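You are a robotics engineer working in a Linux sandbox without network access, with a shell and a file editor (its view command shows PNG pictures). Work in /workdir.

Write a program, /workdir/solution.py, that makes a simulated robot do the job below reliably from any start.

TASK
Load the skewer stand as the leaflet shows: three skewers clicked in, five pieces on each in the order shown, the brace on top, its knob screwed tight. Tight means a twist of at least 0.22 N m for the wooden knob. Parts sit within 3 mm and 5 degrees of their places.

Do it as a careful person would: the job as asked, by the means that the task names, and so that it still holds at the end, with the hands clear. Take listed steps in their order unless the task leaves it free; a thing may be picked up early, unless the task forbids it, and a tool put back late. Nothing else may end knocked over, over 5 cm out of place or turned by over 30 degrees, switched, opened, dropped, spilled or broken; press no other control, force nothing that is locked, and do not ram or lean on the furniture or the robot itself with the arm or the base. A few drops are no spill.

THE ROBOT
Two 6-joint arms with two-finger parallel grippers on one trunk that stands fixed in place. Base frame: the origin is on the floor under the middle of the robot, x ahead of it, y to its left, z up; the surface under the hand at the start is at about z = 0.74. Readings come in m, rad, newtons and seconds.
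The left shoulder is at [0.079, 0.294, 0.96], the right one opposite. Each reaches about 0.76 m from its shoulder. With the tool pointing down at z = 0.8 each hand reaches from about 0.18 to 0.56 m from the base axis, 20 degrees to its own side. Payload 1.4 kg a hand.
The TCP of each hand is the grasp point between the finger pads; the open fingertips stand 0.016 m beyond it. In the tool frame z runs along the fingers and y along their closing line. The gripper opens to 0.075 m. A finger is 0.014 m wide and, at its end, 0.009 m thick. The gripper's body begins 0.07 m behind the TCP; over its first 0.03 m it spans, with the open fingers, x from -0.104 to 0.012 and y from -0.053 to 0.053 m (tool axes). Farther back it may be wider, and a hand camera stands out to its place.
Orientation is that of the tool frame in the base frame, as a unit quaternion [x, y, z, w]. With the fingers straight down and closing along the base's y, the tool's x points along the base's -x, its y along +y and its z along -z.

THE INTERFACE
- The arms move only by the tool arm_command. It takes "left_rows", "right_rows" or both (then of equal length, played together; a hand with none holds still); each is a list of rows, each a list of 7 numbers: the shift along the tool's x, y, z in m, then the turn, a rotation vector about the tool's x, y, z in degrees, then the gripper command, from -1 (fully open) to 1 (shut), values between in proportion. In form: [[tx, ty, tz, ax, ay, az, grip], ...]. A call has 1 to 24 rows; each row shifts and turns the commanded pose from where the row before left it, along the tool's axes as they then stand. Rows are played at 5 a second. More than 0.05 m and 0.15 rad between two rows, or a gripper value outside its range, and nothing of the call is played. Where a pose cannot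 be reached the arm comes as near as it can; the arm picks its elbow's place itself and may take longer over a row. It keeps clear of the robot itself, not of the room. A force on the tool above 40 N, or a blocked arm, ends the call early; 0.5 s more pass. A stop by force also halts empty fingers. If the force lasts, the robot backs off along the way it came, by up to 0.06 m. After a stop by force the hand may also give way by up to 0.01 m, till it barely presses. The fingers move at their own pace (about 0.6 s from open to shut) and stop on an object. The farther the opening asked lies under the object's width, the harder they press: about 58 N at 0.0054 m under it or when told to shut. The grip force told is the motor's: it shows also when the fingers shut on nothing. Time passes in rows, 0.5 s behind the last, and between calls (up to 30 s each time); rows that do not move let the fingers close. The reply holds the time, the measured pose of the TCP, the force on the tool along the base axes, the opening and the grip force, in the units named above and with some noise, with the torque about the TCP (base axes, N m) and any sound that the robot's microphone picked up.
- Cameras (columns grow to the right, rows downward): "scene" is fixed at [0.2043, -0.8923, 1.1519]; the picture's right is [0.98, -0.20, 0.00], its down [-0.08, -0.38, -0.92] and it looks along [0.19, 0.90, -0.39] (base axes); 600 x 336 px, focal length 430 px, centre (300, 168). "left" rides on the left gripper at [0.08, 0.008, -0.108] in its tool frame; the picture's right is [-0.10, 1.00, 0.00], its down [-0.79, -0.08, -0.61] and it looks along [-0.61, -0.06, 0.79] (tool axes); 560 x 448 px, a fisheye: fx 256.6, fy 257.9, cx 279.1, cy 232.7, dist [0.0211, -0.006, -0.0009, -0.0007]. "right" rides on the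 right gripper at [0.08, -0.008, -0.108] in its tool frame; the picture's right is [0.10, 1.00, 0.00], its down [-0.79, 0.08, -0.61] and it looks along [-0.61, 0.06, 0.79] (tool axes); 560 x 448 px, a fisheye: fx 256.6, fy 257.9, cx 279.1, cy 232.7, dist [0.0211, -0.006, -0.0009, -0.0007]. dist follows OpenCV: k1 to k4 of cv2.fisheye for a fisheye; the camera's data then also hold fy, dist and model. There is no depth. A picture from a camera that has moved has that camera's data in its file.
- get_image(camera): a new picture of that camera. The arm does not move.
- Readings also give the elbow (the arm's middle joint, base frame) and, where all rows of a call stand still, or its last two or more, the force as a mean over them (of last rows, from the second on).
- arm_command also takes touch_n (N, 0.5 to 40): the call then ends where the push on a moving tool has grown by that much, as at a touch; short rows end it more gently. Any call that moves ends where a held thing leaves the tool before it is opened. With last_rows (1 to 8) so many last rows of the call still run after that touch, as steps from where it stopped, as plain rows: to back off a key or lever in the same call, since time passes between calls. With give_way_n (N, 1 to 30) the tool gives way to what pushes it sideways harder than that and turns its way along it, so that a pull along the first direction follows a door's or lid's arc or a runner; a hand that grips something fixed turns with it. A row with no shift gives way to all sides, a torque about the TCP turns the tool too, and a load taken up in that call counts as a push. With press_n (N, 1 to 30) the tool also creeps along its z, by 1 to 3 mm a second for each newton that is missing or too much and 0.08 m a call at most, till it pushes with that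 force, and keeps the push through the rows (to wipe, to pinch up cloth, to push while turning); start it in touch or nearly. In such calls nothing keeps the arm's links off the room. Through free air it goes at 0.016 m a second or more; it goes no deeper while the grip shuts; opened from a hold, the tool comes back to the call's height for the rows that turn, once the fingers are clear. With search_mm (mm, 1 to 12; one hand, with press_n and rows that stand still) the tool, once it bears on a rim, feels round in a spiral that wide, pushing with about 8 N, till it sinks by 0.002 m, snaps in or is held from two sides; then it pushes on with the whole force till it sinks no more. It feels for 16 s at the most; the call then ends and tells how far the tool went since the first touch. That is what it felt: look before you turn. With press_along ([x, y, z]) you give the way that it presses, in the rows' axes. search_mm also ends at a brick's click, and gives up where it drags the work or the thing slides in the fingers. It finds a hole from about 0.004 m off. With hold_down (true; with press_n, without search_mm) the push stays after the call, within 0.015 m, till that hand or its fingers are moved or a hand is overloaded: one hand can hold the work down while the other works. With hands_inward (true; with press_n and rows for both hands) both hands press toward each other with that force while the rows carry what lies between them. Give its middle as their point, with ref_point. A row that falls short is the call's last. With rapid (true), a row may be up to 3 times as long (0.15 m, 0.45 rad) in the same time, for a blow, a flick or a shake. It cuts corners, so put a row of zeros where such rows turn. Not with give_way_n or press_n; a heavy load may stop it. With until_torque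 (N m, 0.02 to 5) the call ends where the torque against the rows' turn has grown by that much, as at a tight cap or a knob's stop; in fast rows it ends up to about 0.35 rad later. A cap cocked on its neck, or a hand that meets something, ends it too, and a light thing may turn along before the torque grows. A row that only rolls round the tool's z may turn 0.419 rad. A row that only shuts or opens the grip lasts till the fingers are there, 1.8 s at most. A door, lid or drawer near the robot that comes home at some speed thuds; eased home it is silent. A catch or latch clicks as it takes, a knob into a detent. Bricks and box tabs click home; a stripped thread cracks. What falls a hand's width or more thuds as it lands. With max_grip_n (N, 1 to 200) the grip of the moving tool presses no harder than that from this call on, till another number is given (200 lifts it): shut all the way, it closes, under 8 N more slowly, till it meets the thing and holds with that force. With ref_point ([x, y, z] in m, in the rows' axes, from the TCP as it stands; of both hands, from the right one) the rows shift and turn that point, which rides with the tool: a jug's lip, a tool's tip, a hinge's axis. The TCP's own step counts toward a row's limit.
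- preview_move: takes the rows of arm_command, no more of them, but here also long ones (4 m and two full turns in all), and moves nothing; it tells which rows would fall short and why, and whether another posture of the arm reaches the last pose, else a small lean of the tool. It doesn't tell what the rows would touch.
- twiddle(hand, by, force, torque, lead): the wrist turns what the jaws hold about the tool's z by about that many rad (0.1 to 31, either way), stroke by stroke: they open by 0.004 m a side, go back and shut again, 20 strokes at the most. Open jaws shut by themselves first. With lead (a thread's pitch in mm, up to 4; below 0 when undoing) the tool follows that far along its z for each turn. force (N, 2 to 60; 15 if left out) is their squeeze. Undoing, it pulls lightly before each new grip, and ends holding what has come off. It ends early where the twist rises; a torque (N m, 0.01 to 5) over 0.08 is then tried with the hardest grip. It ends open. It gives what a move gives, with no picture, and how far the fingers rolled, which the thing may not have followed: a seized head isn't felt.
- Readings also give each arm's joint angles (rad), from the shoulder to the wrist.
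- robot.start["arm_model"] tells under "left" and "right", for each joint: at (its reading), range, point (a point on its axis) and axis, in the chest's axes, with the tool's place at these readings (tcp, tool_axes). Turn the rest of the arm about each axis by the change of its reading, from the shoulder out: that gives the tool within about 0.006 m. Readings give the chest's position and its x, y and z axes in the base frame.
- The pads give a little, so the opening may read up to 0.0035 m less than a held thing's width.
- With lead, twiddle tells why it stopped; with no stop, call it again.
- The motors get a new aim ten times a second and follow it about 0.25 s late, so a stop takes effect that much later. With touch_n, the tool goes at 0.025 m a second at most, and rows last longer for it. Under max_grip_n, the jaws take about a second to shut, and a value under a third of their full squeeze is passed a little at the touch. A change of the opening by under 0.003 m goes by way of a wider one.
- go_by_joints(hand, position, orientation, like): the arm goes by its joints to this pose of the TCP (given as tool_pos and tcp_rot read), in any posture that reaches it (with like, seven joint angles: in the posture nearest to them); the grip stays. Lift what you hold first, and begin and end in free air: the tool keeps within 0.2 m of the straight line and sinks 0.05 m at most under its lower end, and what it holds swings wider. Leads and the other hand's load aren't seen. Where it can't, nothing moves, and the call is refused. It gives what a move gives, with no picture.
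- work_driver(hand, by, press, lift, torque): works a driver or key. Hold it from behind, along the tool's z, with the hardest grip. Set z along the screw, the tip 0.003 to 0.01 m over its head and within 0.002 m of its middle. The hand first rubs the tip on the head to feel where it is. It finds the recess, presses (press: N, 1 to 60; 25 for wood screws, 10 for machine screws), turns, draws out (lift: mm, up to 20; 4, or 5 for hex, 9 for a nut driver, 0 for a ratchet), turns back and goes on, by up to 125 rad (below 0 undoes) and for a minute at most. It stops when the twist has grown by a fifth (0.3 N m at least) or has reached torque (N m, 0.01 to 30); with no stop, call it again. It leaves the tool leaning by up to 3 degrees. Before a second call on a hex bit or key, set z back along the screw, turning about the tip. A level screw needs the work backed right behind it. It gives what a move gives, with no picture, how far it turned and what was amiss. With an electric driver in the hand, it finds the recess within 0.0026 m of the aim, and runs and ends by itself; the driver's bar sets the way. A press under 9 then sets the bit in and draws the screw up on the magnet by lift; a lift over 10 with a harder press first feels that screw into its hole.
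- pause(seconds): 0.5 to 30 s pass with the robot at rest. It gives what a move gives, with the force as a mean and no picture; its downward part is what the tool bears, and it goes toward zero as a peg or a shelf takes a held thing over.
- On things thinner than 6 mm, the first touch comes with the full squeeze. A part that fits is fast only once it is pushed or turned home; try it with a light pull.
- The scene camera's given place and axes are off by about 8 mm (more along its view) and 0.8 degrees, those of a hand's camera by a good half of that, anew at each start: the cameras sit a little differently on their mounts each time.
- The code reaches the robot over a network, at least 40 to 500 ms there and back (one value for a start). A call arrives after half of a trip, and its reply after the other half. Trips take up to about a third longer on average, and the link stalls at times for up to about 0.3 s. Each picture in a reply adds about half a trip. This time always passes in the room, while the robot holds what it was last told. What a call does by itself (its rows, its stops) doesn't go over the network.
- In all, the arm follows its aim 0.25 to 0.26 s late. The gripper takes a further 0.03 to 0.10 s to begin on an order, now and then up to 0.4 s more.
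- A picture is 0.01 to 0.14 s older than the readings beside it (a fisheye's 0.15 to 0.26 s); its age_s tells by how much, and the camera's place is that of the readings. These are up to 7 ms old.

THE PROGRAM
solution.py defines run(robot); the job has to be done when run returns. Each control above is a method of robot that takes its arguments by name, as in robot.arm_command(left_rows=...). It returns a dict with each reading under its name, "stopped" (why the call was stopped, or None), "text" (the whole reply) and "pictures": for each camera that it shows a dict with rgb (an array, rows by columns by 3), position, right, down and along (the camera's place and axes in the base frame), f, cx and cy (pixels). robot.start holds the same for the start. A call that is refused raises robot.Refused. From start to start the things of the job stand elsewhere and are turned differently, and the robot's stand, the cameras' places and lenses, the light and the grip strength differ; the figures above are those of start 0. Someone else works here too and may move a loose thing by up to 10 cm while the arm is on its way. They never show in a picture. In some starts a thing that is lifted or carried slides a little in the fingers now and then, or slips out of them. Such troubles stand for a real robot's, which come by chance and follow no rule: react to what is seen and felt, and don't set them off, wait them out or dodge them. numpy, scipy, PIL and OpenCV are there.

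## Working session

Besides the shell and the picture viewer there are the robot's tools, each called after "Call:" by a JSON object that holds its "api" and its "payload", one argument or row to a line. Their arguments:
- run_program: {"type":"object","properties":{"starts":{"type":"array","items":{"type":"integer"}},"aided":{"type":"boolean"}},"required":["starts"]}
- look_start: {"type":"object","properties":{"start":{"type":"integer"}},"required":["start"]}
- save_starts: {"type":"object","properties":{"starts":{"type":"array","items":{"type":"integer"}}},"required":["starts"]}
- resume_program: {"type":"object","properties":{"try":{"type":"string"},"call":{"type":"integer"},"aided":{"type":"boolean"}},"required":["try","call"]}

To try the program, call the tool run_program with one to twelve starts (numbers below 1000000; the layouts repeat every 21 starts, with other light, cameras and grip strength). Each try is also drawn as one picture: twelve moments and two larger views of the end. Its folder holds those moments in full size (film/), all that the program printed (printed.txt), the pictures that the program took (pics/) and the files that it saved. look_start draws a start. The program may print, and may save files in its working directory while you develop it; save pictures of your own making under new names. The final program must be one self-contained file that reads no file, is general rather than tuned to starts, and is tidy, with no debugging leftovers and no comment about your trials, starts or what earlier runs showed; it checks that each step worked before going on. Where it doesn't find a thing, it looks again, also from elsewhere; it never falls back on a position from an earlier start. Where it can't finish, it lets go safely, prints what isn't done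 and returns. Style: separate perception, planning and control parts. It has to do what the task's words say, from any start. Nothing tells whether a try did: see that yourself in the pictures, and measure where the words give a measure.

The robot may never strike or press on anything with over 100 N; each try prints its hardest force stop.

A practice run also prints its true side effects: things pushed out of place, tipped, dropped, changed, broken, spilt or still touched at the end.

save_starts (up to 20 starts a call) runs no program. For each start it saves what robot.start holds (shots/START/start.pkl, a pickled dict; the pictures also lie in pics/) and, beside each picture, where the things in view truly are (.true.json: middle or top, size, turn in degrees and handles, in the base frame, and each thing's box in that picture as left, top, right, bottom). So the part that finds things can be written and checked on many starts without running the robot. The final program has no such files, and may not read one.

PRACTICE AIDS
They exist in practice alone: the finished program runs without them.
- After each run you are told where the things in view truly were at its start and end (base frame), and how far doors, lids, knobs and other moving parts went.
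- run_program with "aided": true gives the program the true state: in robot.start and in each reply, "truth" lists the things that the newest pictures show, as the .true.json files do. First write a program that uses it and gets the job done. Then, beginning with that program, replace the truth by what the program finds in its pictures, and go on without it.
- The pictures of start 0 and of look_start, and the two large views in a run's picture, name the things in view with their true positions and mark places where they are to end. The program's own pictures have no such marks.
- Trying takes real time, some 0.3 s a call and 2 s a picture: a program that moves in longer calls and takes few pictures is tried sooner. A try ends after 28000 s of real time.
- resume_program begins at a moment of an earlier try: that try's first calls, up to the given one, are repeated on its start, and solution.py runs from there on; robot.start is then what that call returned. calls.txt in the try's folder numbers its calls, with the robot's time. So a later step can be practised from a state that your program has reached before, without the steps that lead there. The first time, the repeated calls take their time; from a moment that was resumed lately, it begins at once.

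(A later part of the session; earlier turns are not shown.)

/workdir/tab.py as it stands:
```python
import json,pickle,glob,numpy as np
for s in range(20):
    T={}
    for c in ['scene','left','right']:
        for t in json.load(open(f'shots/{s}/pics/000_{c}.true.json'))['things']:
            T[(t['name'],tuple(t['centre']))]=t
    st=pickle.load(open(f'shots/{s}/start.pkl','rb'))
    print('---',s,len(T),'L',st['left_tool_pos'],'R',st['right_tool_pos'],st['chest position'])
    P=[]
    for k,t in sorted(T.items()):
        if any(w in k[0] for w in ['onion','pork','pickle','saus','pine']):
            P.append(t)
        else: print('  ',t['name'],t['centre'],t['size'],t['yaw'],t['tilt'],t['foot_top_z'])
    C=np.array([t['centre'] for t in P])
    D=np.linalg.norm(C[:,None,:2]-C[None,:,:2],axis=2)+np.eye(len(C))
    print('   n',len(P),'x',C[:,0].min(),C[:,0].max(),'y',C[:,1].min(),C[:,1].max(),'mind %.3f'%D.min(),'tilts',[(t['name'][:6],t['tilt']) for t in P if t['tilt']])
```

View /workdir/v/h0.png

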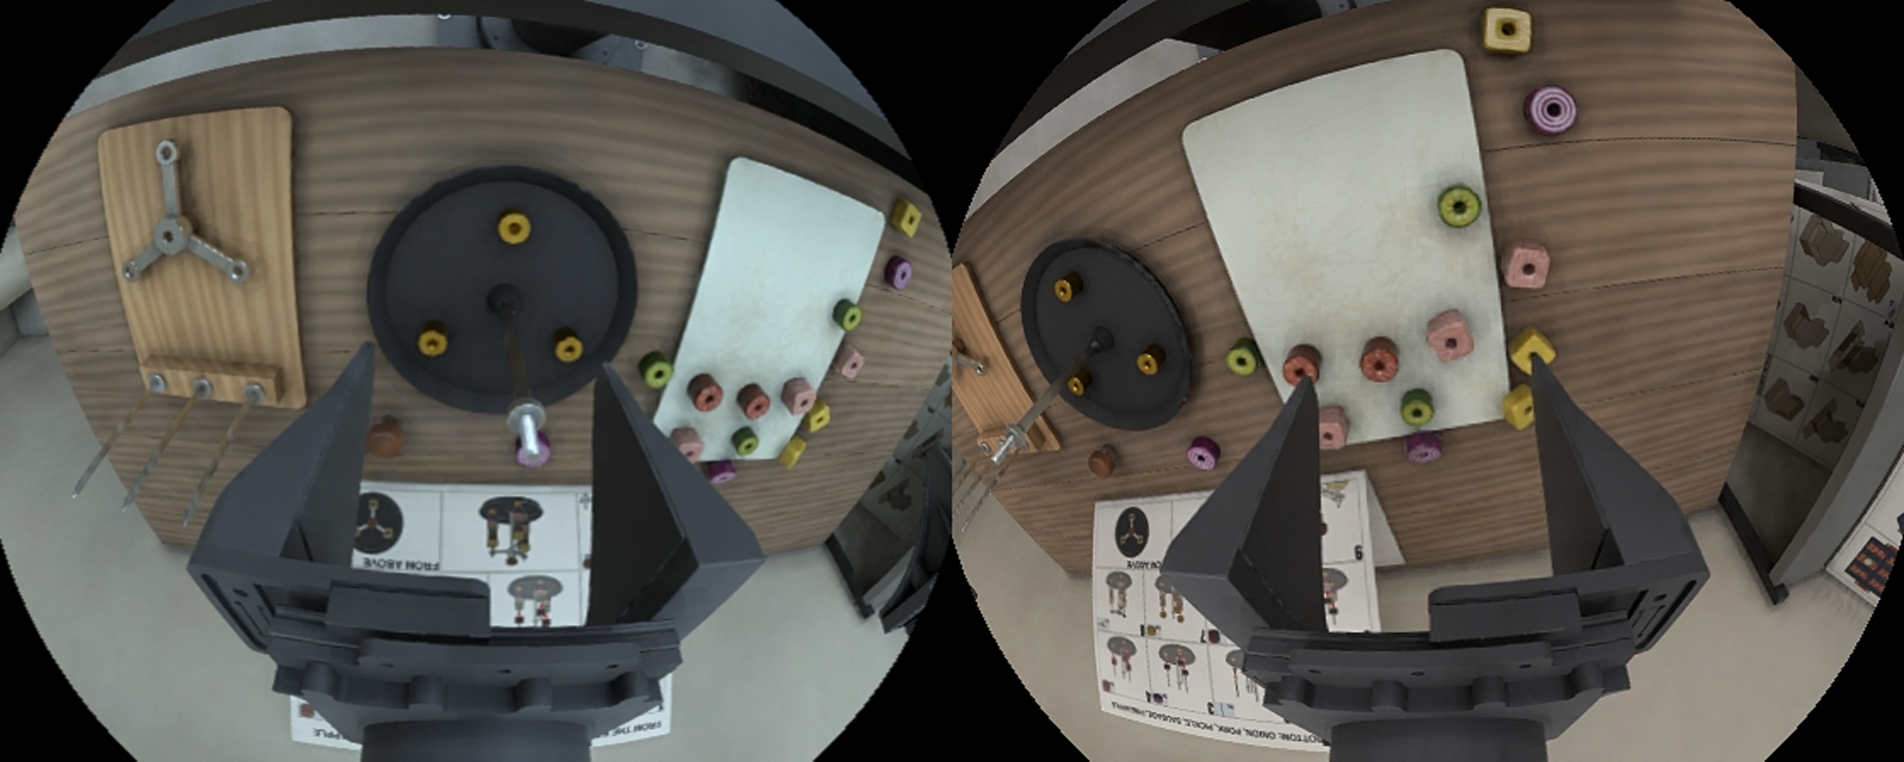

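View /workdir/v/leaf.png

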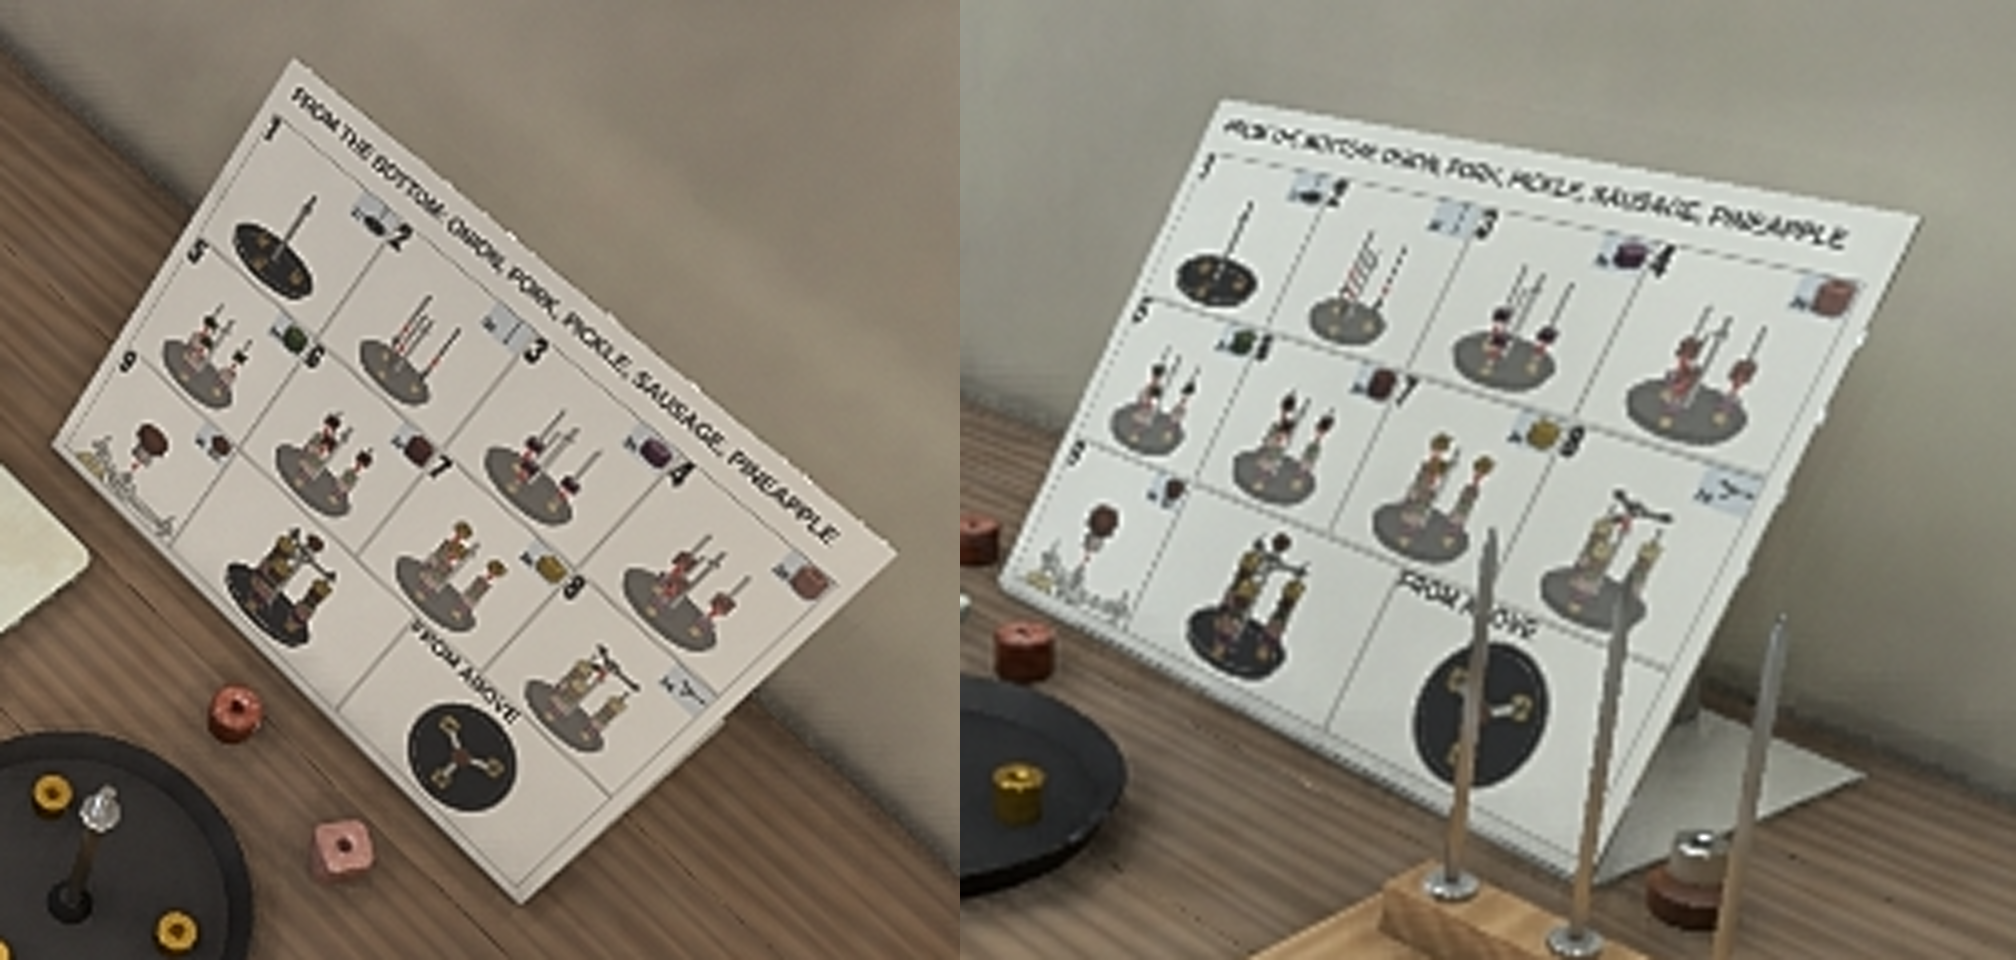

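Call:
{"api": "look_start", "payload": {
  "start": 20
}}

```text
clock: 0.0
left_tool_pos: [0.3032, 0.1446, 0.9622]
left_tcp_rot: [0.002, 1.0, 0.0, 0.006]
left_contact_force: [1.2, -0.2, -0.1]
left_moment: [-0.01, 0.0, 0.0]
left_finger_gap: 0.0752
left_grip_force: 0.0
left_joint angles: [0.499, 0.199, 0.0, 1.676, 1.257, 1.576, 0.496]
left_elbow: [0.1254, 0.2665, 1.2215]
right_tool_pos: [0.2704, -0.45, 0.9603]
right_tcp_rot: [0.002, 1.0, -0.004, -0.006]
right_contact_force: [0.0, 1.1, 0.4]
right_moment: [-0.02, -0.04, 0.02]
right_finger_gap: 0.075
right_grip_force: 0.0
right_joint angles: [-0.525, 0.098, 0.0, 1.805, 1.246, 1.583, -0.522]
right_elbow: [0.0972, -0.3249, 1.2244]
chest position: [0.0, 0.0003, 0.96]
chest axes: [[1.0, 0.0, 0.0], [0.0, 1.0, 0.0], [0.0, 0.0, 1.0]]
pictures: runs/002_start20/pics/000_scene.png, runs/002_start20/pics/000_right.png, runs/002_start20/pics/000_left.png
```

Call:
{"api": "save_starts", "payload": {
  "starts": [20,21,22,23,24,25,26,27,28,29,30,31,32,33,34,35,36,37,38,39]
}}

```text
shots/20: start.pkl, pics/000_scene.true.json, pics/000_right.true.json, pics/000_left.true.json
shots/21: start.pkl, pics/000_scene.true.json, pics/000_right.true.json, pics/000_left.true.json
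shots/22: start.pkl, pics/000_scene.true.json, pics/000_right.true.json, pics/000_left.true.json
shots/23: start.pkl, pics/000_scene.true.json, pics/000_right.true.json, pics/000_left.true.json
shots/24: start.pkl, pics/000_scene.true.json, pics/000_right.true.json, pics/000_left.true.json
shots/25: start.pkl, pics/000_scene.true.json, pics/000_right.true.json, pics/000_left.true.json
shots/26: start.pkl, pics/000_scene.true.json, pics/000_right.true.json, pics/000_left.true.json
shots/27: start.pkl, pics/000_scene.true.json, pics/000_right.true.json, pics/000_left.true.json
shots/28: start.pkl, pics/000_scene.true.json, pics/000_right.true.json, pics/000_left.true.json
shots/29: start.pkl, pics/000_scene.true.json, pics/000_right.true.json, pics/000_left.true.json
shots/30: start.pkl, pics/000_scene.true.json, pics/000_right.true.json, pics/000_left.true.json
shots/31: start.pkl, pics/000_scene.true.json, pics/000_right.true.json, pics/000_left.true.json
shots/32: start.pkl, pics/000_scene.true.json, pics/000_right.true.json, pics/000_left.true.json
shots/33: start.pkl, pics/000_scene.true.json, pics/000_right.true.json, pics/000_left.true.json
shots/34: start.pkl, pics/000_scene.true.json, pics/000_right.true.json, pics/000_left.true.json
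shots/35: start.pkl, pics/000_scene.true.json, pics/000_right.true.json, pics/000_left.true.json
shots/36: start.pkl, pics/000_scene.true.json, pics/000_right.true.json, pics/000_left.true.json
shots/37: start.pkl, pics/000_scene.true.json, pics/000_right.true.json, pics/000_left.true.json
shots/38: start.pkl, pics/000_scene.true.json, pics/000_right.true.json, pics/000_left.true.json
shots/39: start.pkl, pics/000_scene.true.json, pics/000_right.true.json, pics/000_left.true.json
```

View /workdir/runs/002_start20/pics/000_scene.png

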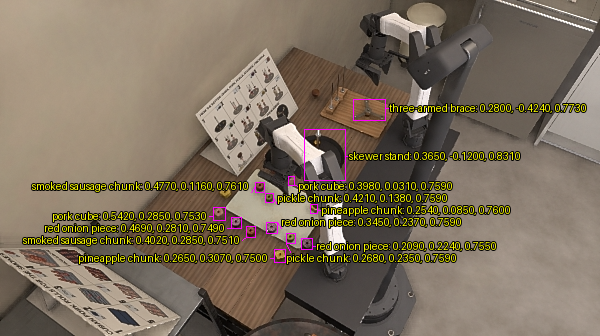

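```bash
cd /workdir; sed -i 's/range(20)/[20,21,22,23,32,36]/' tab.py; python3 tab.py; python3 -c "
import cv2,numpy as np
ims=[]
for s in range(21):
    im=cv2.imread(f'shots/{s}/pics/000_right.png')[20:340,20:540].copy(); cv2.putText(im,str(s),(5,25),0,0.8,(0,255,255),2); ims.append(im)
ims+= [ims[0]*0]*3
cv2.imwrite('v/r0.png',np.vstack([np.hstack(ims[i:i+3]) for i in range(0,12,3)]))
cv2.imwrite('v/r1.png',np.vstack([np.hstack(ims[i:i+3]) for i in range(12,21,3)]))
"
```

```text
--- 20 16 L [0.3032, 0.1446, 0.9622] R [0.2704, -0.45, 0.9603] [0.0, 0.0003, 0.96]
   skewer stand [0.365, -0.12, 0.831] [0.216, 0.211, 0.182] -90.0 0 [0.74, 0.922]
   three-armed brace [0.28, -0.424, 0.773] [0.131, 0.116, 0.014] -88.0 0 [0.766, 0.78]
   n 14 x 0.192 0.542 y -0.018 0.307 mind 0.060 tilts [('pork c', 20), ('red on', 23), ('smoked', 90)]
--- 21 16 L [0.3513, 0.1853, 0.9627] R [0.297, -0.153, 0.9826] [0.0001, -0.0001, 0.96]
   skewer stand [0.365, -0.12, 0.831] [0.216, 0.211, 0.182] -90.0 0 [0.74, 0.922]
   three-armed brace [0.282, -0.38, 0.773] [0.131, 0.116, 0.014] -94.0 0 [0.766, 0.78]
   n 14 x 0.213 0.554 y -0.075 0.31 mind 0.053 tilts [('red on', 20), ('smoked', 21)]
--- 22 16 L [0.3036, 0.1351, 0.9618] R [0.2658, -0.4575, 0.9971] [-0.0002, -0.0002, 0.9601]
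   skewer stand [0.365, -0.12, 0.831] [0.216, 0.211, 0.182] -90.0 0 [0.74, 0.922]
   three-armed brace [0.299, -0.398, 0.773] [0.131, 0.116, 0.014] -84.0 0 [0.766, 0.78]
   n 14 x 0.197 0.525 y -0.207 0.309 mind 0.051 tilts []
--- 23 16 L [0.3223, 0.2237, 1.0007] R [0.3209, -0.0952, 0.9614] [0.0001, -0.0002, 0.96]
   skewer stand [0.465, -0.07, 0.831] [0.216, 0.211, 0.182] -90.0 0 [0.74, 0.922]
   three-armed brace [0.414, -0.33, 0.773] [0.131, 0.116, 0.014] -90.0 0 [0.766, 0.78]
   n 14 x 0.296 0.675 y -0.029 0.365 mind 0.048 tilts [('pickle', 28), ('pork c', 22)]
--- 32 16 L [0.262, 0.4632, 1.0221] R [0.3745, -0.1987, 0.9613] [0.0001, -0.0001, 0.9601]
   skewer stand [0.415, -0.12, 0.831] [0.216, 0.211, 0.182] -90.0 0 [0.74, 0.922]
   three-armed brace [0.355, -0.412, 0.773] [0.131, 0.116, 0.014] -86.0 0 [0.766, 0.78]
   n 14 x 0.243 0.642 y -0.106 0.311 mind 0.066 tilts [('pickle', 90)]
--- 36 16 L [0.2934, 0.1638, 1.0135] R [0.3523, -0.1779, 0.9615] [0.0, -0.0001, 0.9601]
   skewer stand [0.415, -0.12, 0.831] [0.216, 0.211, 0.182] -90.0 0 [0.74, 0.922]
   three-armed brace [0.362, -0.565, 0.75] [0.131, 0.116, 0.014] -9.0 6 [0.735, 0.766]
   n 14 x 0.249 0.653 y -0.182 0.311 mind 0.053 tilts [('pork c', 90), ('smoked', 20)]
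```

View /workdir/v/r0.png

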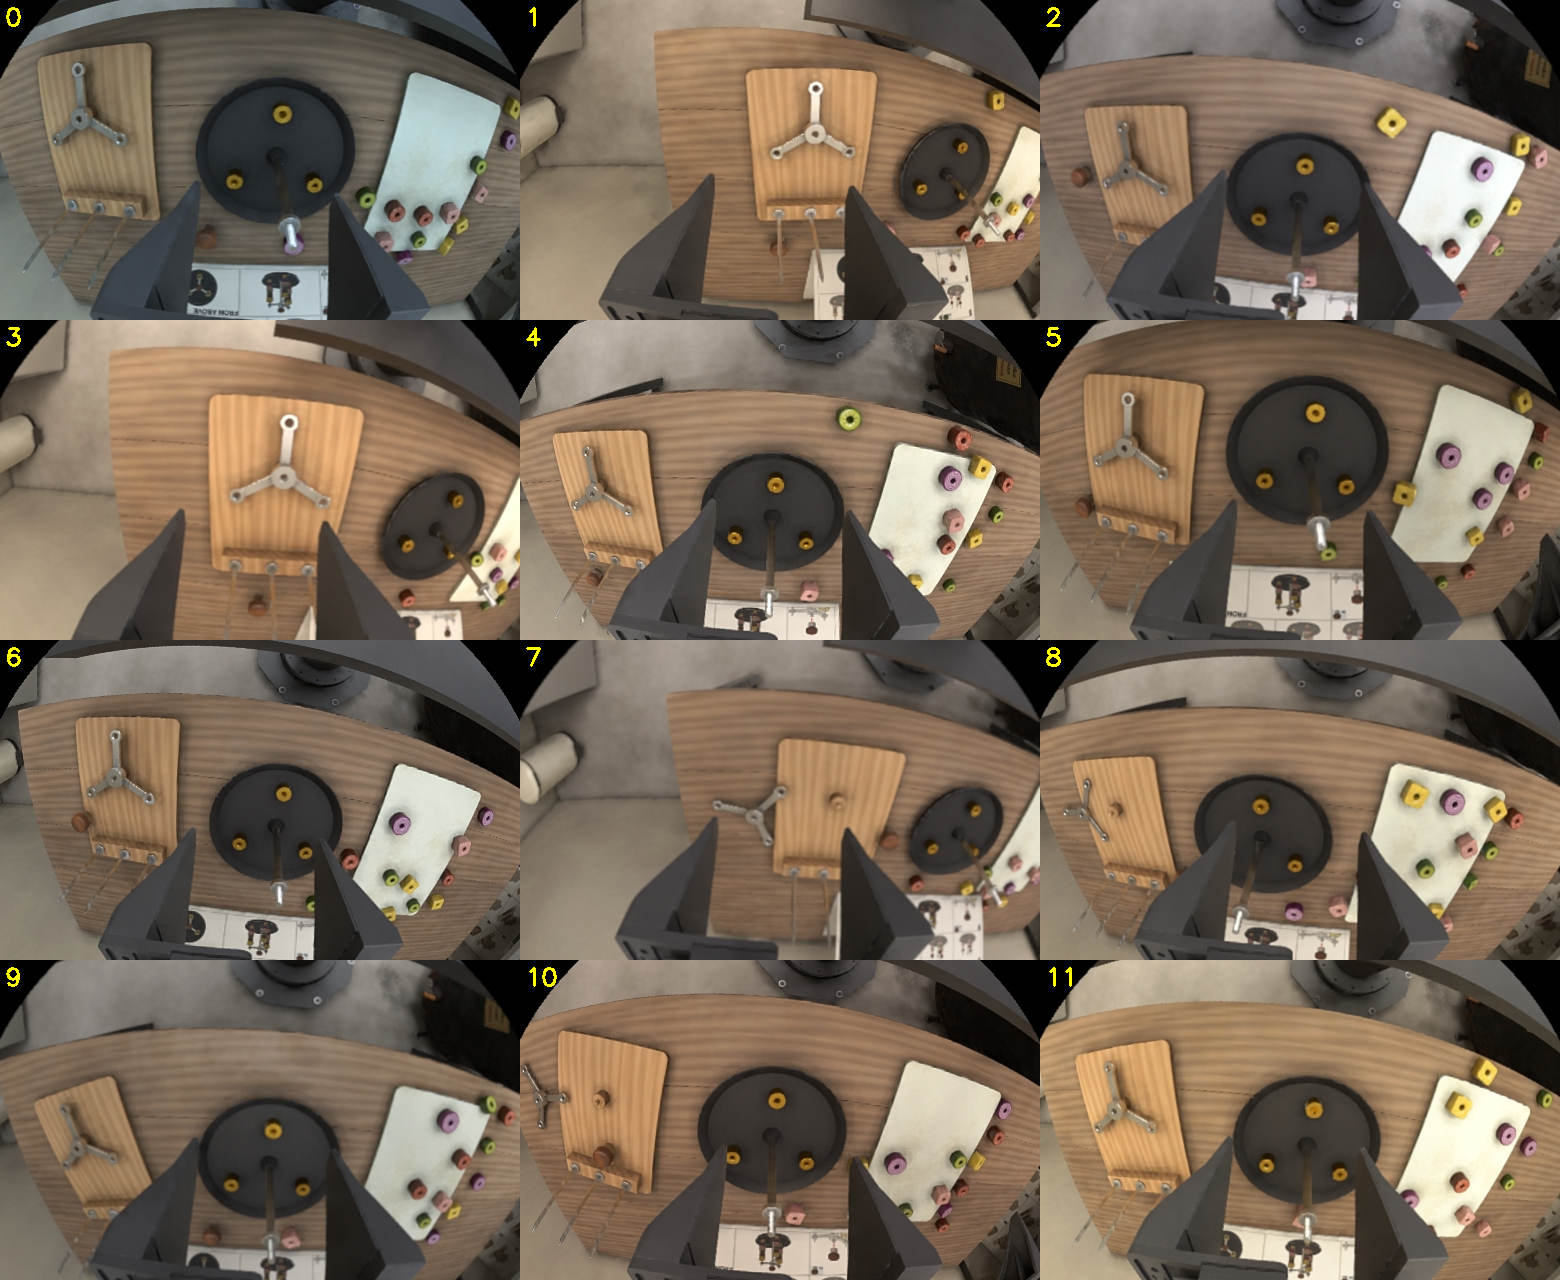

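View /workdir/v/r1.png

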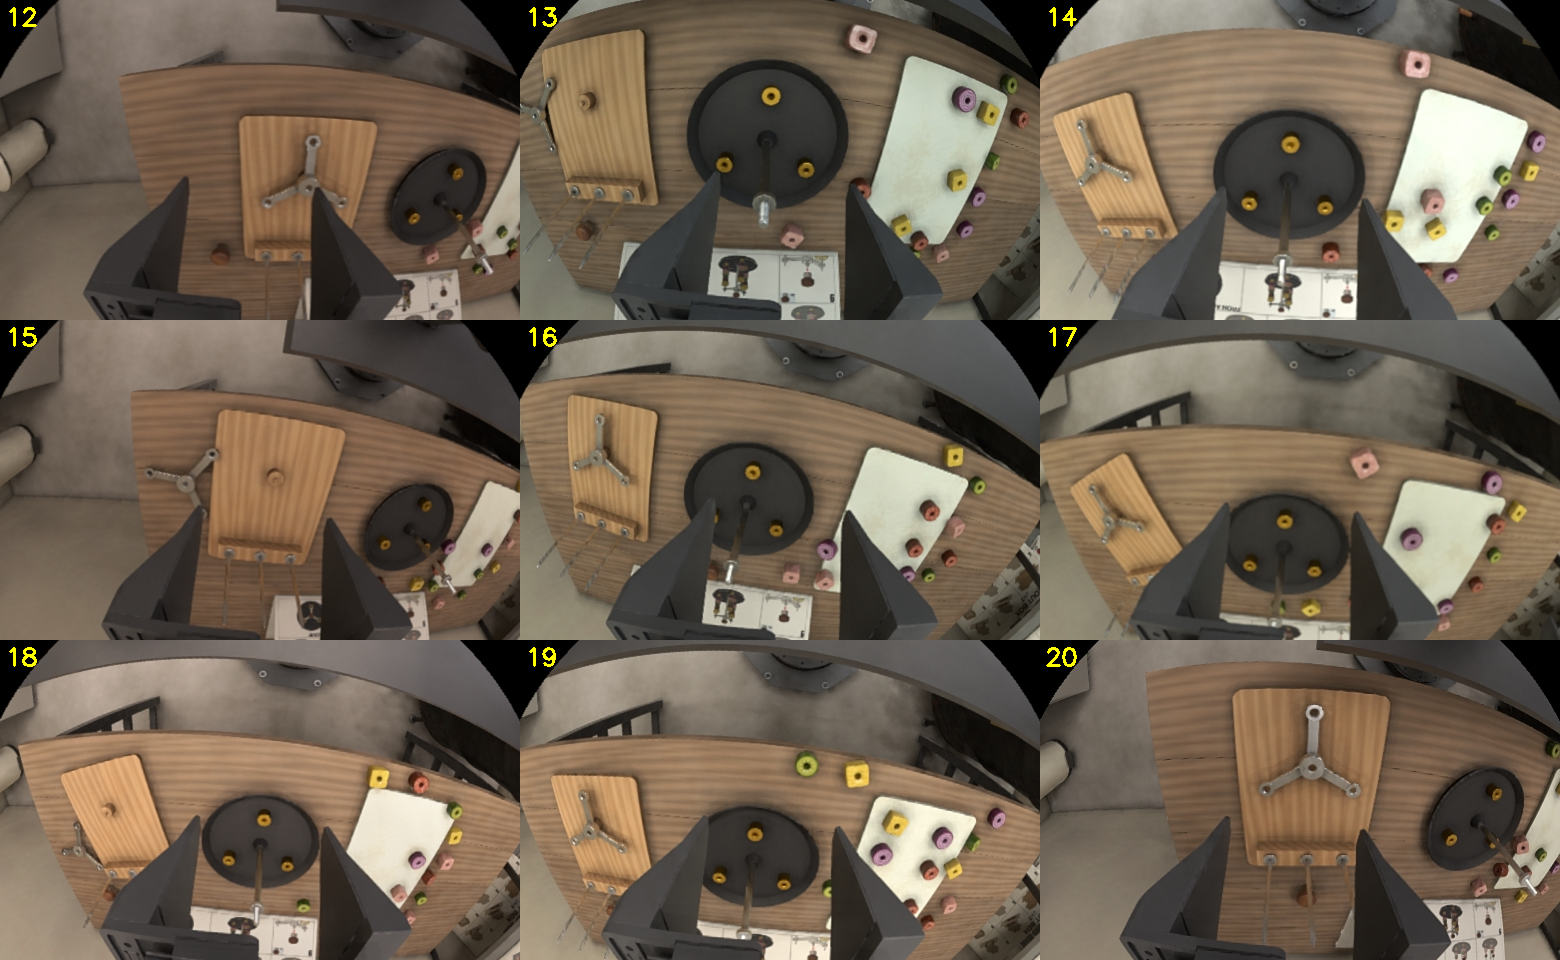

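```bash
mkdir -p /workdir/dev; cd /workdir; cat > dev/kin.py <<'E'
import numpy as np
from scipy.spatial.transform import Rotation as Rot

def rotvec(v):
    return Rot.from_rotvec(v).as_matrix()

def axis_rot(a, t):
    x, y, z = a
    K = np.array([[0, -z, y], [z, 0, -x], [-y, x, 0]])
    return np.eye(3) + np.sin(t) * K + (1 - np.cos(t)) * (K @ K)

def ortho(M):
    U, _, V = np.linalg.svd(M)
    return U @ V

def tool_rot(azimuth, tilt, roll=0.0):
    """Fingers leaning by tilt toward the compass direction azimuth, closing line level."""
    down = np.diag([-1.0, 1.0, -1.0])
    return axis_rot((0, 0, 1), azimuth) @ axis_rot((0, 1, 0), -tilt) @ down @ axis_rot((0, 0, 1), roll)

class Chain:
    def __init__(self, model, chest):
        keep = [i for i, a in enumerate(model['axis']) if np.linalg.norm(a) > 0.5]
        self.keep = keep
        self.q0 = np.array(model['at'])[keep]
        self.lim = np.array(model['range'])[keep]
        self.pt = np.array(model['point'])[keep] + chest
        ax = np.array(model['axis'])[keep]
        self.ax = ax / np.linalg.norm(ax, axis=1)[:, None]
        self.p0 = np.array(model['tcp']) + chest
        self.R0 = ortho(np.array(model['tool_axes']).T)
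    def fk(self, q, full=False):
        R, t = np.eye(3), np.zeros(3)
        pts, axs = [], []
        for a, c, d in zip(self.ax, self.pt, q - self.q0):
            pts.append(R @ c + t); axs.append(R @ a)
            M = axis_rot(a, d)
            t = t + R @ (c - M @ c); R = R @ M
        p, R = R @ self.p0 + t, R @ self.R0
        return (p, R, np.array(pts), np.array(axs)) if full else (p, R)
    def ik(self, p, R, q=None, n=40):
        q = (self.q0 if q is None else q).copy()
        for _ in range(n):
            pc, Rc, pts, axs = self.fk(q, True)
            e = np.r_[p - pc, 0.25 * Rot.from_matrix(R @ Rc.T).as_rotvec()]
            if e @ e < 1e-9: break
            J = np.vstack([np.cross(axs, pc - pts).T, 0.25 * axs.T])
            dq = J.T @ np.linalg.solve(J @ J.T + 2e-5 * np.eye(6), e)
            dq *= min(1, 0.4 / np.abs(dq).max())
            q = np.clip(q + dq, self.lim[:, 0], self.lim[:, 1])
        return q, np.linalg.norm(e)
E
cat > dev/reach.py <<'E'
import pickle,numpy as np
from kin import *
s=pickle.load(open('../shots/0/start.pkl','rb'))
c=Chain(s['arm_model']['left'],np.array([0,0,0.96]))
print(c.fk(c.q0)[1])
p,R,pts,axs=c.fk(np.array([0,0,np.pi/2,np.pi/2,np.pi/2,0]),True);print(p.round(4),R.round(3),pts.round(4),axs.round(3),sep='\n')
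for z in [0.755,0.80,0.85,0.90,0.93,0.96,1.0,1.05]:
    o=[]
    for t in [0,10,20,25,30,35,40,45,60,90]:
        ok=[]
        q=None
        for r in np.arange(0.1,0.8,0.005):
            q,e=c.ik(np.array([0.06+r,0.3,z]),tool_rot(0,np.radians(t)),q)
            if e<5e-4: ok.append(r)
        o.append('%d:%.2f-%.3f'%(t,min(ok),max(ok)) if ok else '-')
    print(z,' '.join(o))
E
cd dev; python3 reach.py
```

```text
[[-0.99991393  0.00131808  0.01305352]
 [ 0.00138269  0.99998684  0.00494131]
 [-0.01304684  0.00495893 -0.99990259]]
[0.281  0.3    1.0437]
[[-1. -0.  0.]
 [-0.  1. -0.]
 [-0. -0. -1.]]
[[0.06   0.3    0.9191]
 [0.08   0.2999 0.96  ]
 [0.08   0.3    1.224 ]
 [0.325  0.2999 1.284 ]
 [0.3645 0.3    1.21  ]
 [0.325  0.3    1.1747]]
[[ 0.  0. -1.]
 [ 0.  1.  0.]
 [ 0.  1.  0.]
 [ 0.  1.  0.]
 [ 1.  0.  0.]
 [-0.  0.  1.]]
0.755 0:0.10-0.490 10:0.10-0.530 20:0.14-0.575 25:0.17-0.595 30:0.19-0.615 35:0.21-0.635 40:0.23-0.655 45:0.25-0.675 - -
0.8 0:0.10-0.485 10:0.10-0.525 20:0.10-0.570 25:0.12-0.590 30:0.15-0.610 35:0.18-0.630 40:0.21-0.650 45:0.24-0.670 60:0.30-0.720 -
0.85 0:0.10-0.470 10:0.10-0.515 20:0.10-0.560 25:0.10-0.580 30:0.10-0.600 35:0.10-0.625 40:0.12-0.645 45:0.14-0.665 - 90:0.53-0.770
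0.9 0:0.10-0.450 10:0.10-0.500 20:0.10-0.545 25:0.10-0.565 30:0.10-0.590 35:0.10-0.610 40:0.10-0.630 45:0.11-0.655 - 90:0.47-0.775
0.93 0:0.10-0.430 10:0.10-0.485 20:0.10-0.530 25:0.10-0.555 30:0.10-0.575 35:0.10-0.600 40:0.10-0.620 45:0.10-0.645 60:0.17-0.705 -
0.96 0:0.10-0.405 10:0.10-0.465 20:0.10-0.515 25:0.10-0.540 30:0.10-0.560 35:0.10-0.585 40:0.10-0.610 45:0.10-0.630 60:0.15-0.695 -
1.0 0:0.10-0.350 10:0.10-0.435 20:0.10-0.490 25:0.10-0.515 30:0.10-0.540 35:0.10-0.565 40:0.10-0.590 45:0.10-0.615 60:0.11-0.680 -
1.05 - 10:0.15-0.360 20:0.11-0.445 25:0.10-0.480 30:0.10-0.505 35:0.10-0.530 40:0.10-0.555 45:0.10-0.585 60:0.10-0.655 -
```

```bash
cd /workdir; cat > dev/e1.py <<'E'
import time, pickle, os
def run(robot):
    print(os.getcwd(), os.listdir('.'), os.path.exists('/workdir/dev'))
    t=time.time()
    def show(tag,r):
        print(tag, 'clock',r['clock'],'real %.2f'%(time.time()-t), r['right_tool_pos'], r['right_tcp_rot'], r['right_contact_force'], r['stopped'], list(r['pictures']))
    r=robot.arm_command(right_rows=[[0,0,-0.02,0,0,0,-1]]*2); show('up',r); print(r['text']); print(r.keys())
    for i in range(3):
        r=robot.arm_command(right_rows=[[0,0,0,0,0,0,-1]]); show('still',r)
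    for i in range(8):
        r=robot.arm_command(right_rows=[[0,0.001,0,0,0,0,-1]]); show('y+1',r)
    for i in range(8):
        r=robot.arm_command(right_rows=[[0,-0.001,0,0,0,0,-1]]); show('y-1',r)
    for i in range(8):
        r=robot.arm_command(right_rows=[[0.001,0,0,0,0,0,-1]]); show('x+1',r)
    for i in range(8):
        r=robot.arm_command(right_rows=[[-0.001,0,0,0,0,0,-1]]); show('x-1',r)
    r=robot.get_image(camera='right'); print(r['text']); print(r.keys(), 'real %.2f'%(time.time()-t))
    r=robot.preview_move(right_rows=[[-0.3,0,0,0,0,0,-1]]); print(r)
    r=robot.pause(seconds=1); print(r['text'])
    print(robot.start.get('truth'))
E
cp dev/e1.py solution.py
```

```text
(no output)
```

Call:
{"api": "run_program", "payload": {
  "starts": [0]
}}

```text
start 0: the program ran to its end; ended at 41 s after 39 calls; force stops 0; side effects: none; picture: runs/004_start0/film.png
truly, at the start (base frame, m): skewer stand middle [0.365, -0.12, 0.831], turned -90.0 degrees; three-armed brace middle [0.282, -0.38, 0.773], turned -94.0 degrees; red onion piece middle [0.273, 0.31, 0.749], turned -139.0 degrees; red onion piece middle [0.554, 0.164, 0.754], turned 95.0 degrees; red onion piece middle [0.523, -0.075, 0.749], turned 141.0 degrees; pork cube middle [0.387, 0.277, 0.753], turned -17.0 degrees; pork cube middle [0.504, 0.086, 0.763], turned -90.0 degrees; pork cube middle [0.433, 0.21, 0.763], turned -72.0 degrees; pickle chunk middle [0.332, 0.233, 0.759], turned 105.0 degrees; pickle chunk middle [0.421, 0.028, 0.749], turned 18.0 degrees; pickle chunk middle [0.501, 0.169, 0.759], turned -7.0 degrees; smoked sausage chunk middle [0.532, 0.03, 0.756], turned -173.0 degrees; smoked sausage chunk middle [0.436, 0.083, 0.761],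 turned 81.0 degrees; smoked sausage chunk middle [0.444, 0.149, 0.761], turned -100.0 degrees; pineapple chunk middle [0.213, 0.287, 0.75], turned 79.0 degrees; pineapple chunk middle [0.469, 0.277, 0.75], turned -141.0 degrees
truly, at the end (base frame, m): skewer stand middle [0.365, -0.12, 0.831], turned -90.0 degrees; three-armed brace middle [0.282, -0.38, 0.773], turned -94.0 degrees; red onion piece middle [0.273, 0.31, 0.749], turned -139.0 degrees; red onion piece middle [0.554, 0.164, 0.754], turned 95.0 degrees; red onion piece middle [0.523, -0.075, 0.749], turned 141.0 degrees; pork cube middle [0.387, 0.277, 0.753], turned -17.0 degrees; pork cube middle [0.504, 0.086, 0.763], turned -90.0 degrees; pork cube middle [0.433, 0.21, 0.763], turned -72.0 degrees; pickle chunk middle [0.332, 0.233, 0.759], turned 105.0 degrees; pickle chunk middle [0.421, 0.028, 0.749], turned 18.0 degrees; pickle chunk middle [0.501, 0.169, 0.759], turned -7.0 degrees; smoked sausage chunk middle [0.532, 0.03, 0.756], turned -173.0 degrees; smoked sausage chunk middle [0.436, 0.083, 0.761], turned 81.0 degrees; smoked sausage chunk middle [0.444, 0.149, 0.761], turned -100.0 degrees; pineapple chunk middle [0.213, 0.287, 0.75], turned 79.0 degrees; pineapple chunk middle [0.469, 0.277, 0.75], turned -141.0 degrees
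.6 real 18.45 [0.297, -0.1459, 0.9994] [0.0, 1.0, 0.003, -0.003] [1.6, 1.2, -0.2] None []
x+1 clock 27.7 real 19.09 [0.2965, -0.1451, 0.9992] [-0.001, 1.0, 0.004, -0.002] [1.3, 0.9, 1.4] None []
x+1 clock 28.8 real 19.65 [0.2955, -0.1457, 0.9998] [-0.001, 1.0, 0.004, -0.002] [-0.2, -0.5, -0.6] None []
x+1 clock 29.8 real 20.24 [0.2941, -0.1455, 1.0001] [-0.002, 1.0, 0.004, -0.003] [1.7, 0.8, 0.3] None []
x-1 clock 30.9 real 20.92 [0.2946, -0.1458, 0.9998] [-0.001, 1.0, 0.004, -0.002] [1.2, 0.3, 0.3] None []
x-1 clock 31.9 real 21.59 [0.2946, -0.1458, 0.9998] [-0.001, 1.0, 0.004, -0.003] [0.7, 0.0, -0.3] None []
x-1 clock 33.0 real 22.24 [0.2948, -0.1464, 0.9998] [0.0, 1.0, 0.004, -0.003] [-0.3, 0.4, -0.1] None []
x-1 clock 34.1 real 22.78 [0.2945, -0.1464, 0.9998] [-0.001, 1.0, 0.004, -0.003] [-1.3, -0.8, -0.9] None []
x-1 clock 35.2 real 23.32 [0.2951, -0.1469, 0.9999] [0.0, 1.0, 0.004, -0.003] [-0.5, -0.9, -0.5] None []
x-1 clock 36.2 real 24.08 [0.2964, -0.1464, 1.0008] [0.001, 1.0, 0.005, 0.0] [-0.5, -0.3, -0.3] None []
x-1 clock 37.3 real 24.66 [0.2978, -0.1459, 1.0014] [0.0, 1.0, 0.005, 0.002] [-2.5, -1.2, -0.1] None []
x-1 clock 38.4 real 25.38 [0.2976, -0.146, 1.0014] [0.0, 1.0, 0.005, 0.002] [-0.6, -0.2, -1.7] None []
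taken
dict_keys(['stopped', 'text', 'taken', 'pictures']) real 26.61
{'stopped': None, 'text': 'right hand would fall short: row 1 (row 1: joint 4 at its end (1 is at the shoulder); short by 0.216 m and 0.0 rad; no clear posture reaches the last pose from here)', 'right hand would fall short': 'row 1 (row 1: joint 4 at its end (1 is at the shoulder); short by 0.216 m and 0.0 rad; no clear posture reaches the last pose from here)', 'pictures': {}}
clock: 41.2
left_tool_pos: [0.346, 0.1954, 0.9624]
left_tcp_rot: [0.001, 1.0, 0.003, 0.007]
left_contact_force: [0.2, 0.1, -0.5]
left_mean force: [-0.19, -0.07, -0.32]
left_moment: [-0.03, -0.02, 0.0]
left_finger_gap: 0.0748
left_grip_force: 0.0
left_joint angles: [0.311, 0.274, 0.0, 1.58, 1.278, 1.58, 0.311]
left_elbow: [0.1466, 0.2712, 1.2159]
right_tool_pos: [0.2978, -0.146, 1.0015]
right_tcp_rot: [0.0, 1.0, 0.006, 0.002]
right_contact_force: [-1.4, -0.9, -0.9]
right_mean force: [-1.06, -0.42, -0.52]
right_moment: [0.03, -0.02, -0.03]
right_finger_gap: 0.075
right_grip_force: 0.0
right_joint angles: [0.496, 0.183, 0.0, 1.539, 1.412, 1.562, 0.496]
right_elbow: [0.1186, -0.2674, 1.2203]
chest position: [-0.0, 0.0, 0.9602]
chest axes: [[1.0, 0.0, 0.0], [0.0, 1.0, 0.0], [0.0, 0.0, 1.0]]
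None
```

```bash
cd /workdir; ls -R runs/004_start0 | head -40; head -60 runs/004_start0/printed.txt | cut -c1-220; head -5 runs/004_start0/calls.txt
```

```text
runs/004_start0:
calls.txt
film
film.png
pics
printed.txt
solution.py

runs/004_start0/film:
00_0s.png
01_6s.png
02_6s.png
03_11s.png
04_16s.png
05_21s.png
06_21s.png
07_27s.png
08_32s.png
09_37s.png
10_37s.png
11_41s.png

runs/004_start0/pics:
000_left.json
000_left.png
000_right.json
000_right.png
000_scene.json
000_scene.png
044_right.json
044_right.png
/workdir/runs/004_start0 ['.link', 'solution.py', 'printed.txt', 'pics'] True
up clock 1.1 real 0.87 [0.2993, -0.1469, 0.9986] [-0.001, 1.0, 0.003, -0.002] [0.0, 0.8, -1.0] None []
clock: 1.1
left_tool_pos: [0.3461, 0.1955, 0.9624]
left_tcp_rot: [0.001, 1.0, 0.003, 0.007]
left_contact_force: [0.1, -0.1, -0.6]
left_moment: [-0.02, 0.02, -0.02]
left_finger_gap: 0.0748
left_grip_force: 0.1
left_joint angles: [0.311, 0.274, 0.0, 1.58, 1.278, 1.58, 0.311]
left_elbow: [0.1466, 0.2712, 1.2159]
right_tool_pos: [0.2993, -0.1469, 0.9986]
right_tcp_rot: [-0.001, 1.0, 0.003, -0.002]
right_contact_force: [0.0, 0.8, -1.0]
right_moment: [0.03, -0.07, 0.04]
right_finger_gap: 0.075
right_grip_force: 0.1
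right_joint angles: [0.49, 0.192, 0.0, 1.541, 1.408, 1.562, 0.49]
right_elbow: [0.1221, -0.2664, 1.2191]
right joints allow a turn about the tool's z of: [1.571, -2.618]
chest position: [-0.0, 0.0, 0.9602]
chest axes: [[1.0, 0.0, 0.0], [0.0, 1.0, 0.0], [0.0, 0.0, 1.0]]
dict_keys(['stopped', 'text', 'clock', 'left_tool_pos', 'left_tcp_rot', 'left_contact_force', 'left_moment', 'left_finger_gap', 'left_grip_force', 'left_joint angles', 'left_elbow', 'right_tool_pos', 'right_tcp_rot', 'ri
still clock 2.2 real 1.76 [0.2997, -0.147, 0.9985] [0.0, 1.0, 0.004, -0.002] [-1.0, 0.2, -0.2] None []
still clock 3.2 real 2.46 [0.2998, -0.147, 0.9986] [0.0, 1.0, 0.004, -0.002] [0.0, 0.0, -0.4] None []
still clock 4.3 real 3.15 [0.2998, -0.147, 0.9987] [0.0, 1.0, 0.004, -0.002] [-0.5, -0.4, -0.7] None []
y+1 clock 5.4 real 3.88 [0.2996, -0.1464, 0.9987] [-0.001, 1.0, 0.004, -0.001] [-0.5, -0.2, -1.3] None []
y+1 clock 6.4 real 4.81 [0.3002, -0.1457, 0.9997] [-0.002, 1.0, 0.005, 0.0] [0.0, 0.2, 0.6] None []
y+1 clock 7.5 real 5.56 [0.3007, -0.1454, 1.0001] [-0.002, 1.0, 0.005, 0.002] [-1.3, -0.8, 0.0] None []
y+1 clock 8.6 real 6.51 [0.3004, -0.1447, 1.0004] [-0.003, 1.0, 0.006, 0.002] [-0.3, -1.1, -1.2] None []
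y+1 clock 9.6 real 7.33 [0.2997, -0.1436, 1.0001] [-0.004, 1.0, 0.006, 0.002] [-1.2, -0.6, -1.4] None []
y+1 clock 10.7 real 8.25 [0.2994, -0.1425, 1.0003] [-0.004, 1.0, 0.006, 0.002] [-0.2, -0.2, -1.0] None []
y+1 clock 11.8 real 9.29 [0.2999, -0.1416, 1.0011] [-0.003, 1.0, 0.007, 0.003] [-1.3, -0.8, -1.1] None []
y+1 clock 12.8 real 10.16 [0.3001, -0.1398, 1.0009] [-0.003, 1.0, 0.007, 0.003] [-0.9, -0.9, -0.7] None []
y-1 clock 13.9 real 10.82 [0.3005, -0.1404, 1.0019] [-0.002, 1.0, 0.007, 0.003] [0.2, 0.3, -1.4] None []
y-1 clock 14.9 real 11.48 [0.3004, -0.1404, 1.0019] [-0.002, 1.0, 0.007, 0.003] [-1.6, 0.8, -0.8] None []
y-1 clock 16.0 real 12.17 [0.3007, -0.1409, 1.0019] [-0.002, 1.0, 0.007, 0.003] [-0.2, -0.1, 0.5] None []
y-1 clock 17.1 real 12.99 [0.3009, -0.1414, 1.0017] [-0.001, 1.0, 0.007, 0.004] [-0.4, -1.1, 0.2] None []
y-1 clock 18.1 real 13.57 [0.3009, -0.1415, 1.0018] [-0.001, 1.0, 0.007, 0.004] [-0.2, 0.4, 0.2] None []
y-1 clock 19.2 real 14.07 [0.3011, -0.1421, 1.0016] [0.0, 1.0, 0.007, 0.004] [-0.9, 0.5, -0.3] None []
y-1 clock 20.2 real 14.65 [0.3011, -0.1421, 1.0016] [0.0, 1.0, 0.007, 0.004] [0.4, 0.5, 0.9] None []
y-1 clock 21.3 real 15.41 [0.3018, -0.1434, 1.0015] [0.001, 1.0, 0.007, 0.004] [-0.1, 1.4, 0.1] None []
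x+1 clock 22.4 real 16.31 [0.3009, -0.1441, 1.0004] [0.001, 1.0, 0.005, 0.002] [0.8, 1.0, 0.5] None []
x+1 clock 23.4 real 16.86 [0.2995, -0.1442, 0.9993] [0.001, 1.0, 0.004, -0.002] [0.9, 0.6, 0.7] None []
x+1 clock 24.5 real 17.40 [0.2994, -0.1443, 0.9993] [0.001, 1.0, 0.004, -0.002] [0.5, 0.6, 0.4] None []
x+1 clock 25.6 real 17.95 [0.299, -0.1445, 0.9996] [0.0, 1.0, 0.004, -0.001] [0.6, 1.0, 0.6] None []
x+1 clock 26.6 real 18.45 [0.297, -0.1459, 0.9994] [0.0, 1.0, 0.003, -0.003] [1.6, 1.2, -0.2] None []
x+1 clock 27.7 real 19.09 [0.2965, -0.1451, 0.9992] [-0.001, 1.0, 0.004, -0.002] [1.3, 0.9, 1.4] None []
x+1 clock 28.8 real 19.65 [0.2955, -0.1457, 0.9998] [-0.001, 1.0, 0.004, -0.002] [-0.2, -0.5, -0.6] None []
x+1 clock 29.8 real 20.24 [0.2941, -0.1455, 1.0001] [-0.002, 1.0, 0.004, -0.003] [1.7, 0.8, 0.3] None []
x-1 clock 30.9 real 20.92 [0.2946, -0.1458, 0.9998] [-0.001, 1.0, 0.004, -0.002] [1.2, 0.3, 0.3] None []
x-1 clock 31.9 real 21.59 [0.2946, -0.1458, 0.9998] [-0.001, 1.0, 0.004, -0.003] [0.7, 0.0, -0.3] None []
x-1 clock 33.0 real 22.24 [0.2948, -0.1464, 0.9998] [0.0, 1.0, 0.004, -0.003] [-0.3, 0.4, -0.1] None []
x-1 clock 34.1 real 22.78 [0.2945, -0.1464, 0.9998] [-0.001, 1.0, 0.004, -0.003] [-1.3, -0.8, -0.9] None []
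x-1 clock 35.2 real 23.32 [0.2951, -0.1469, 0.9999] [0.0, 1.0, 0.004, -0.003] [-0.5, -0.9, -0.5] None []
x-1 clock 36.2 real 24.08 [0.2964, -0.1464, 1.0008] [0.001, 1.0, 0.005, 0.0] [-0.5, -0.3, -0.3] None []
x-1 clock 37.3 real 24.66 [0.2978, -0.1459, 1.0014] [0.0, 1.0, 0.005, 0.002] [-2.5, -1.2, -0.1] None []
x-1 clock 38.4 real 25.38 [0.2976, -0.146, 1.0014] [0.0, 1.0, 0.005, 0.002] [-0.6, -0.2, -1.7] None []
taken
dict_keys(['stopped', 'text', 'taken', 'pictures']) real 26.61
1 1.1 s arm_command
2 2.2 s arm_command
3 3.2 s arm_command
4 4.3 s arm_command
5 5.4 s arm_command
```

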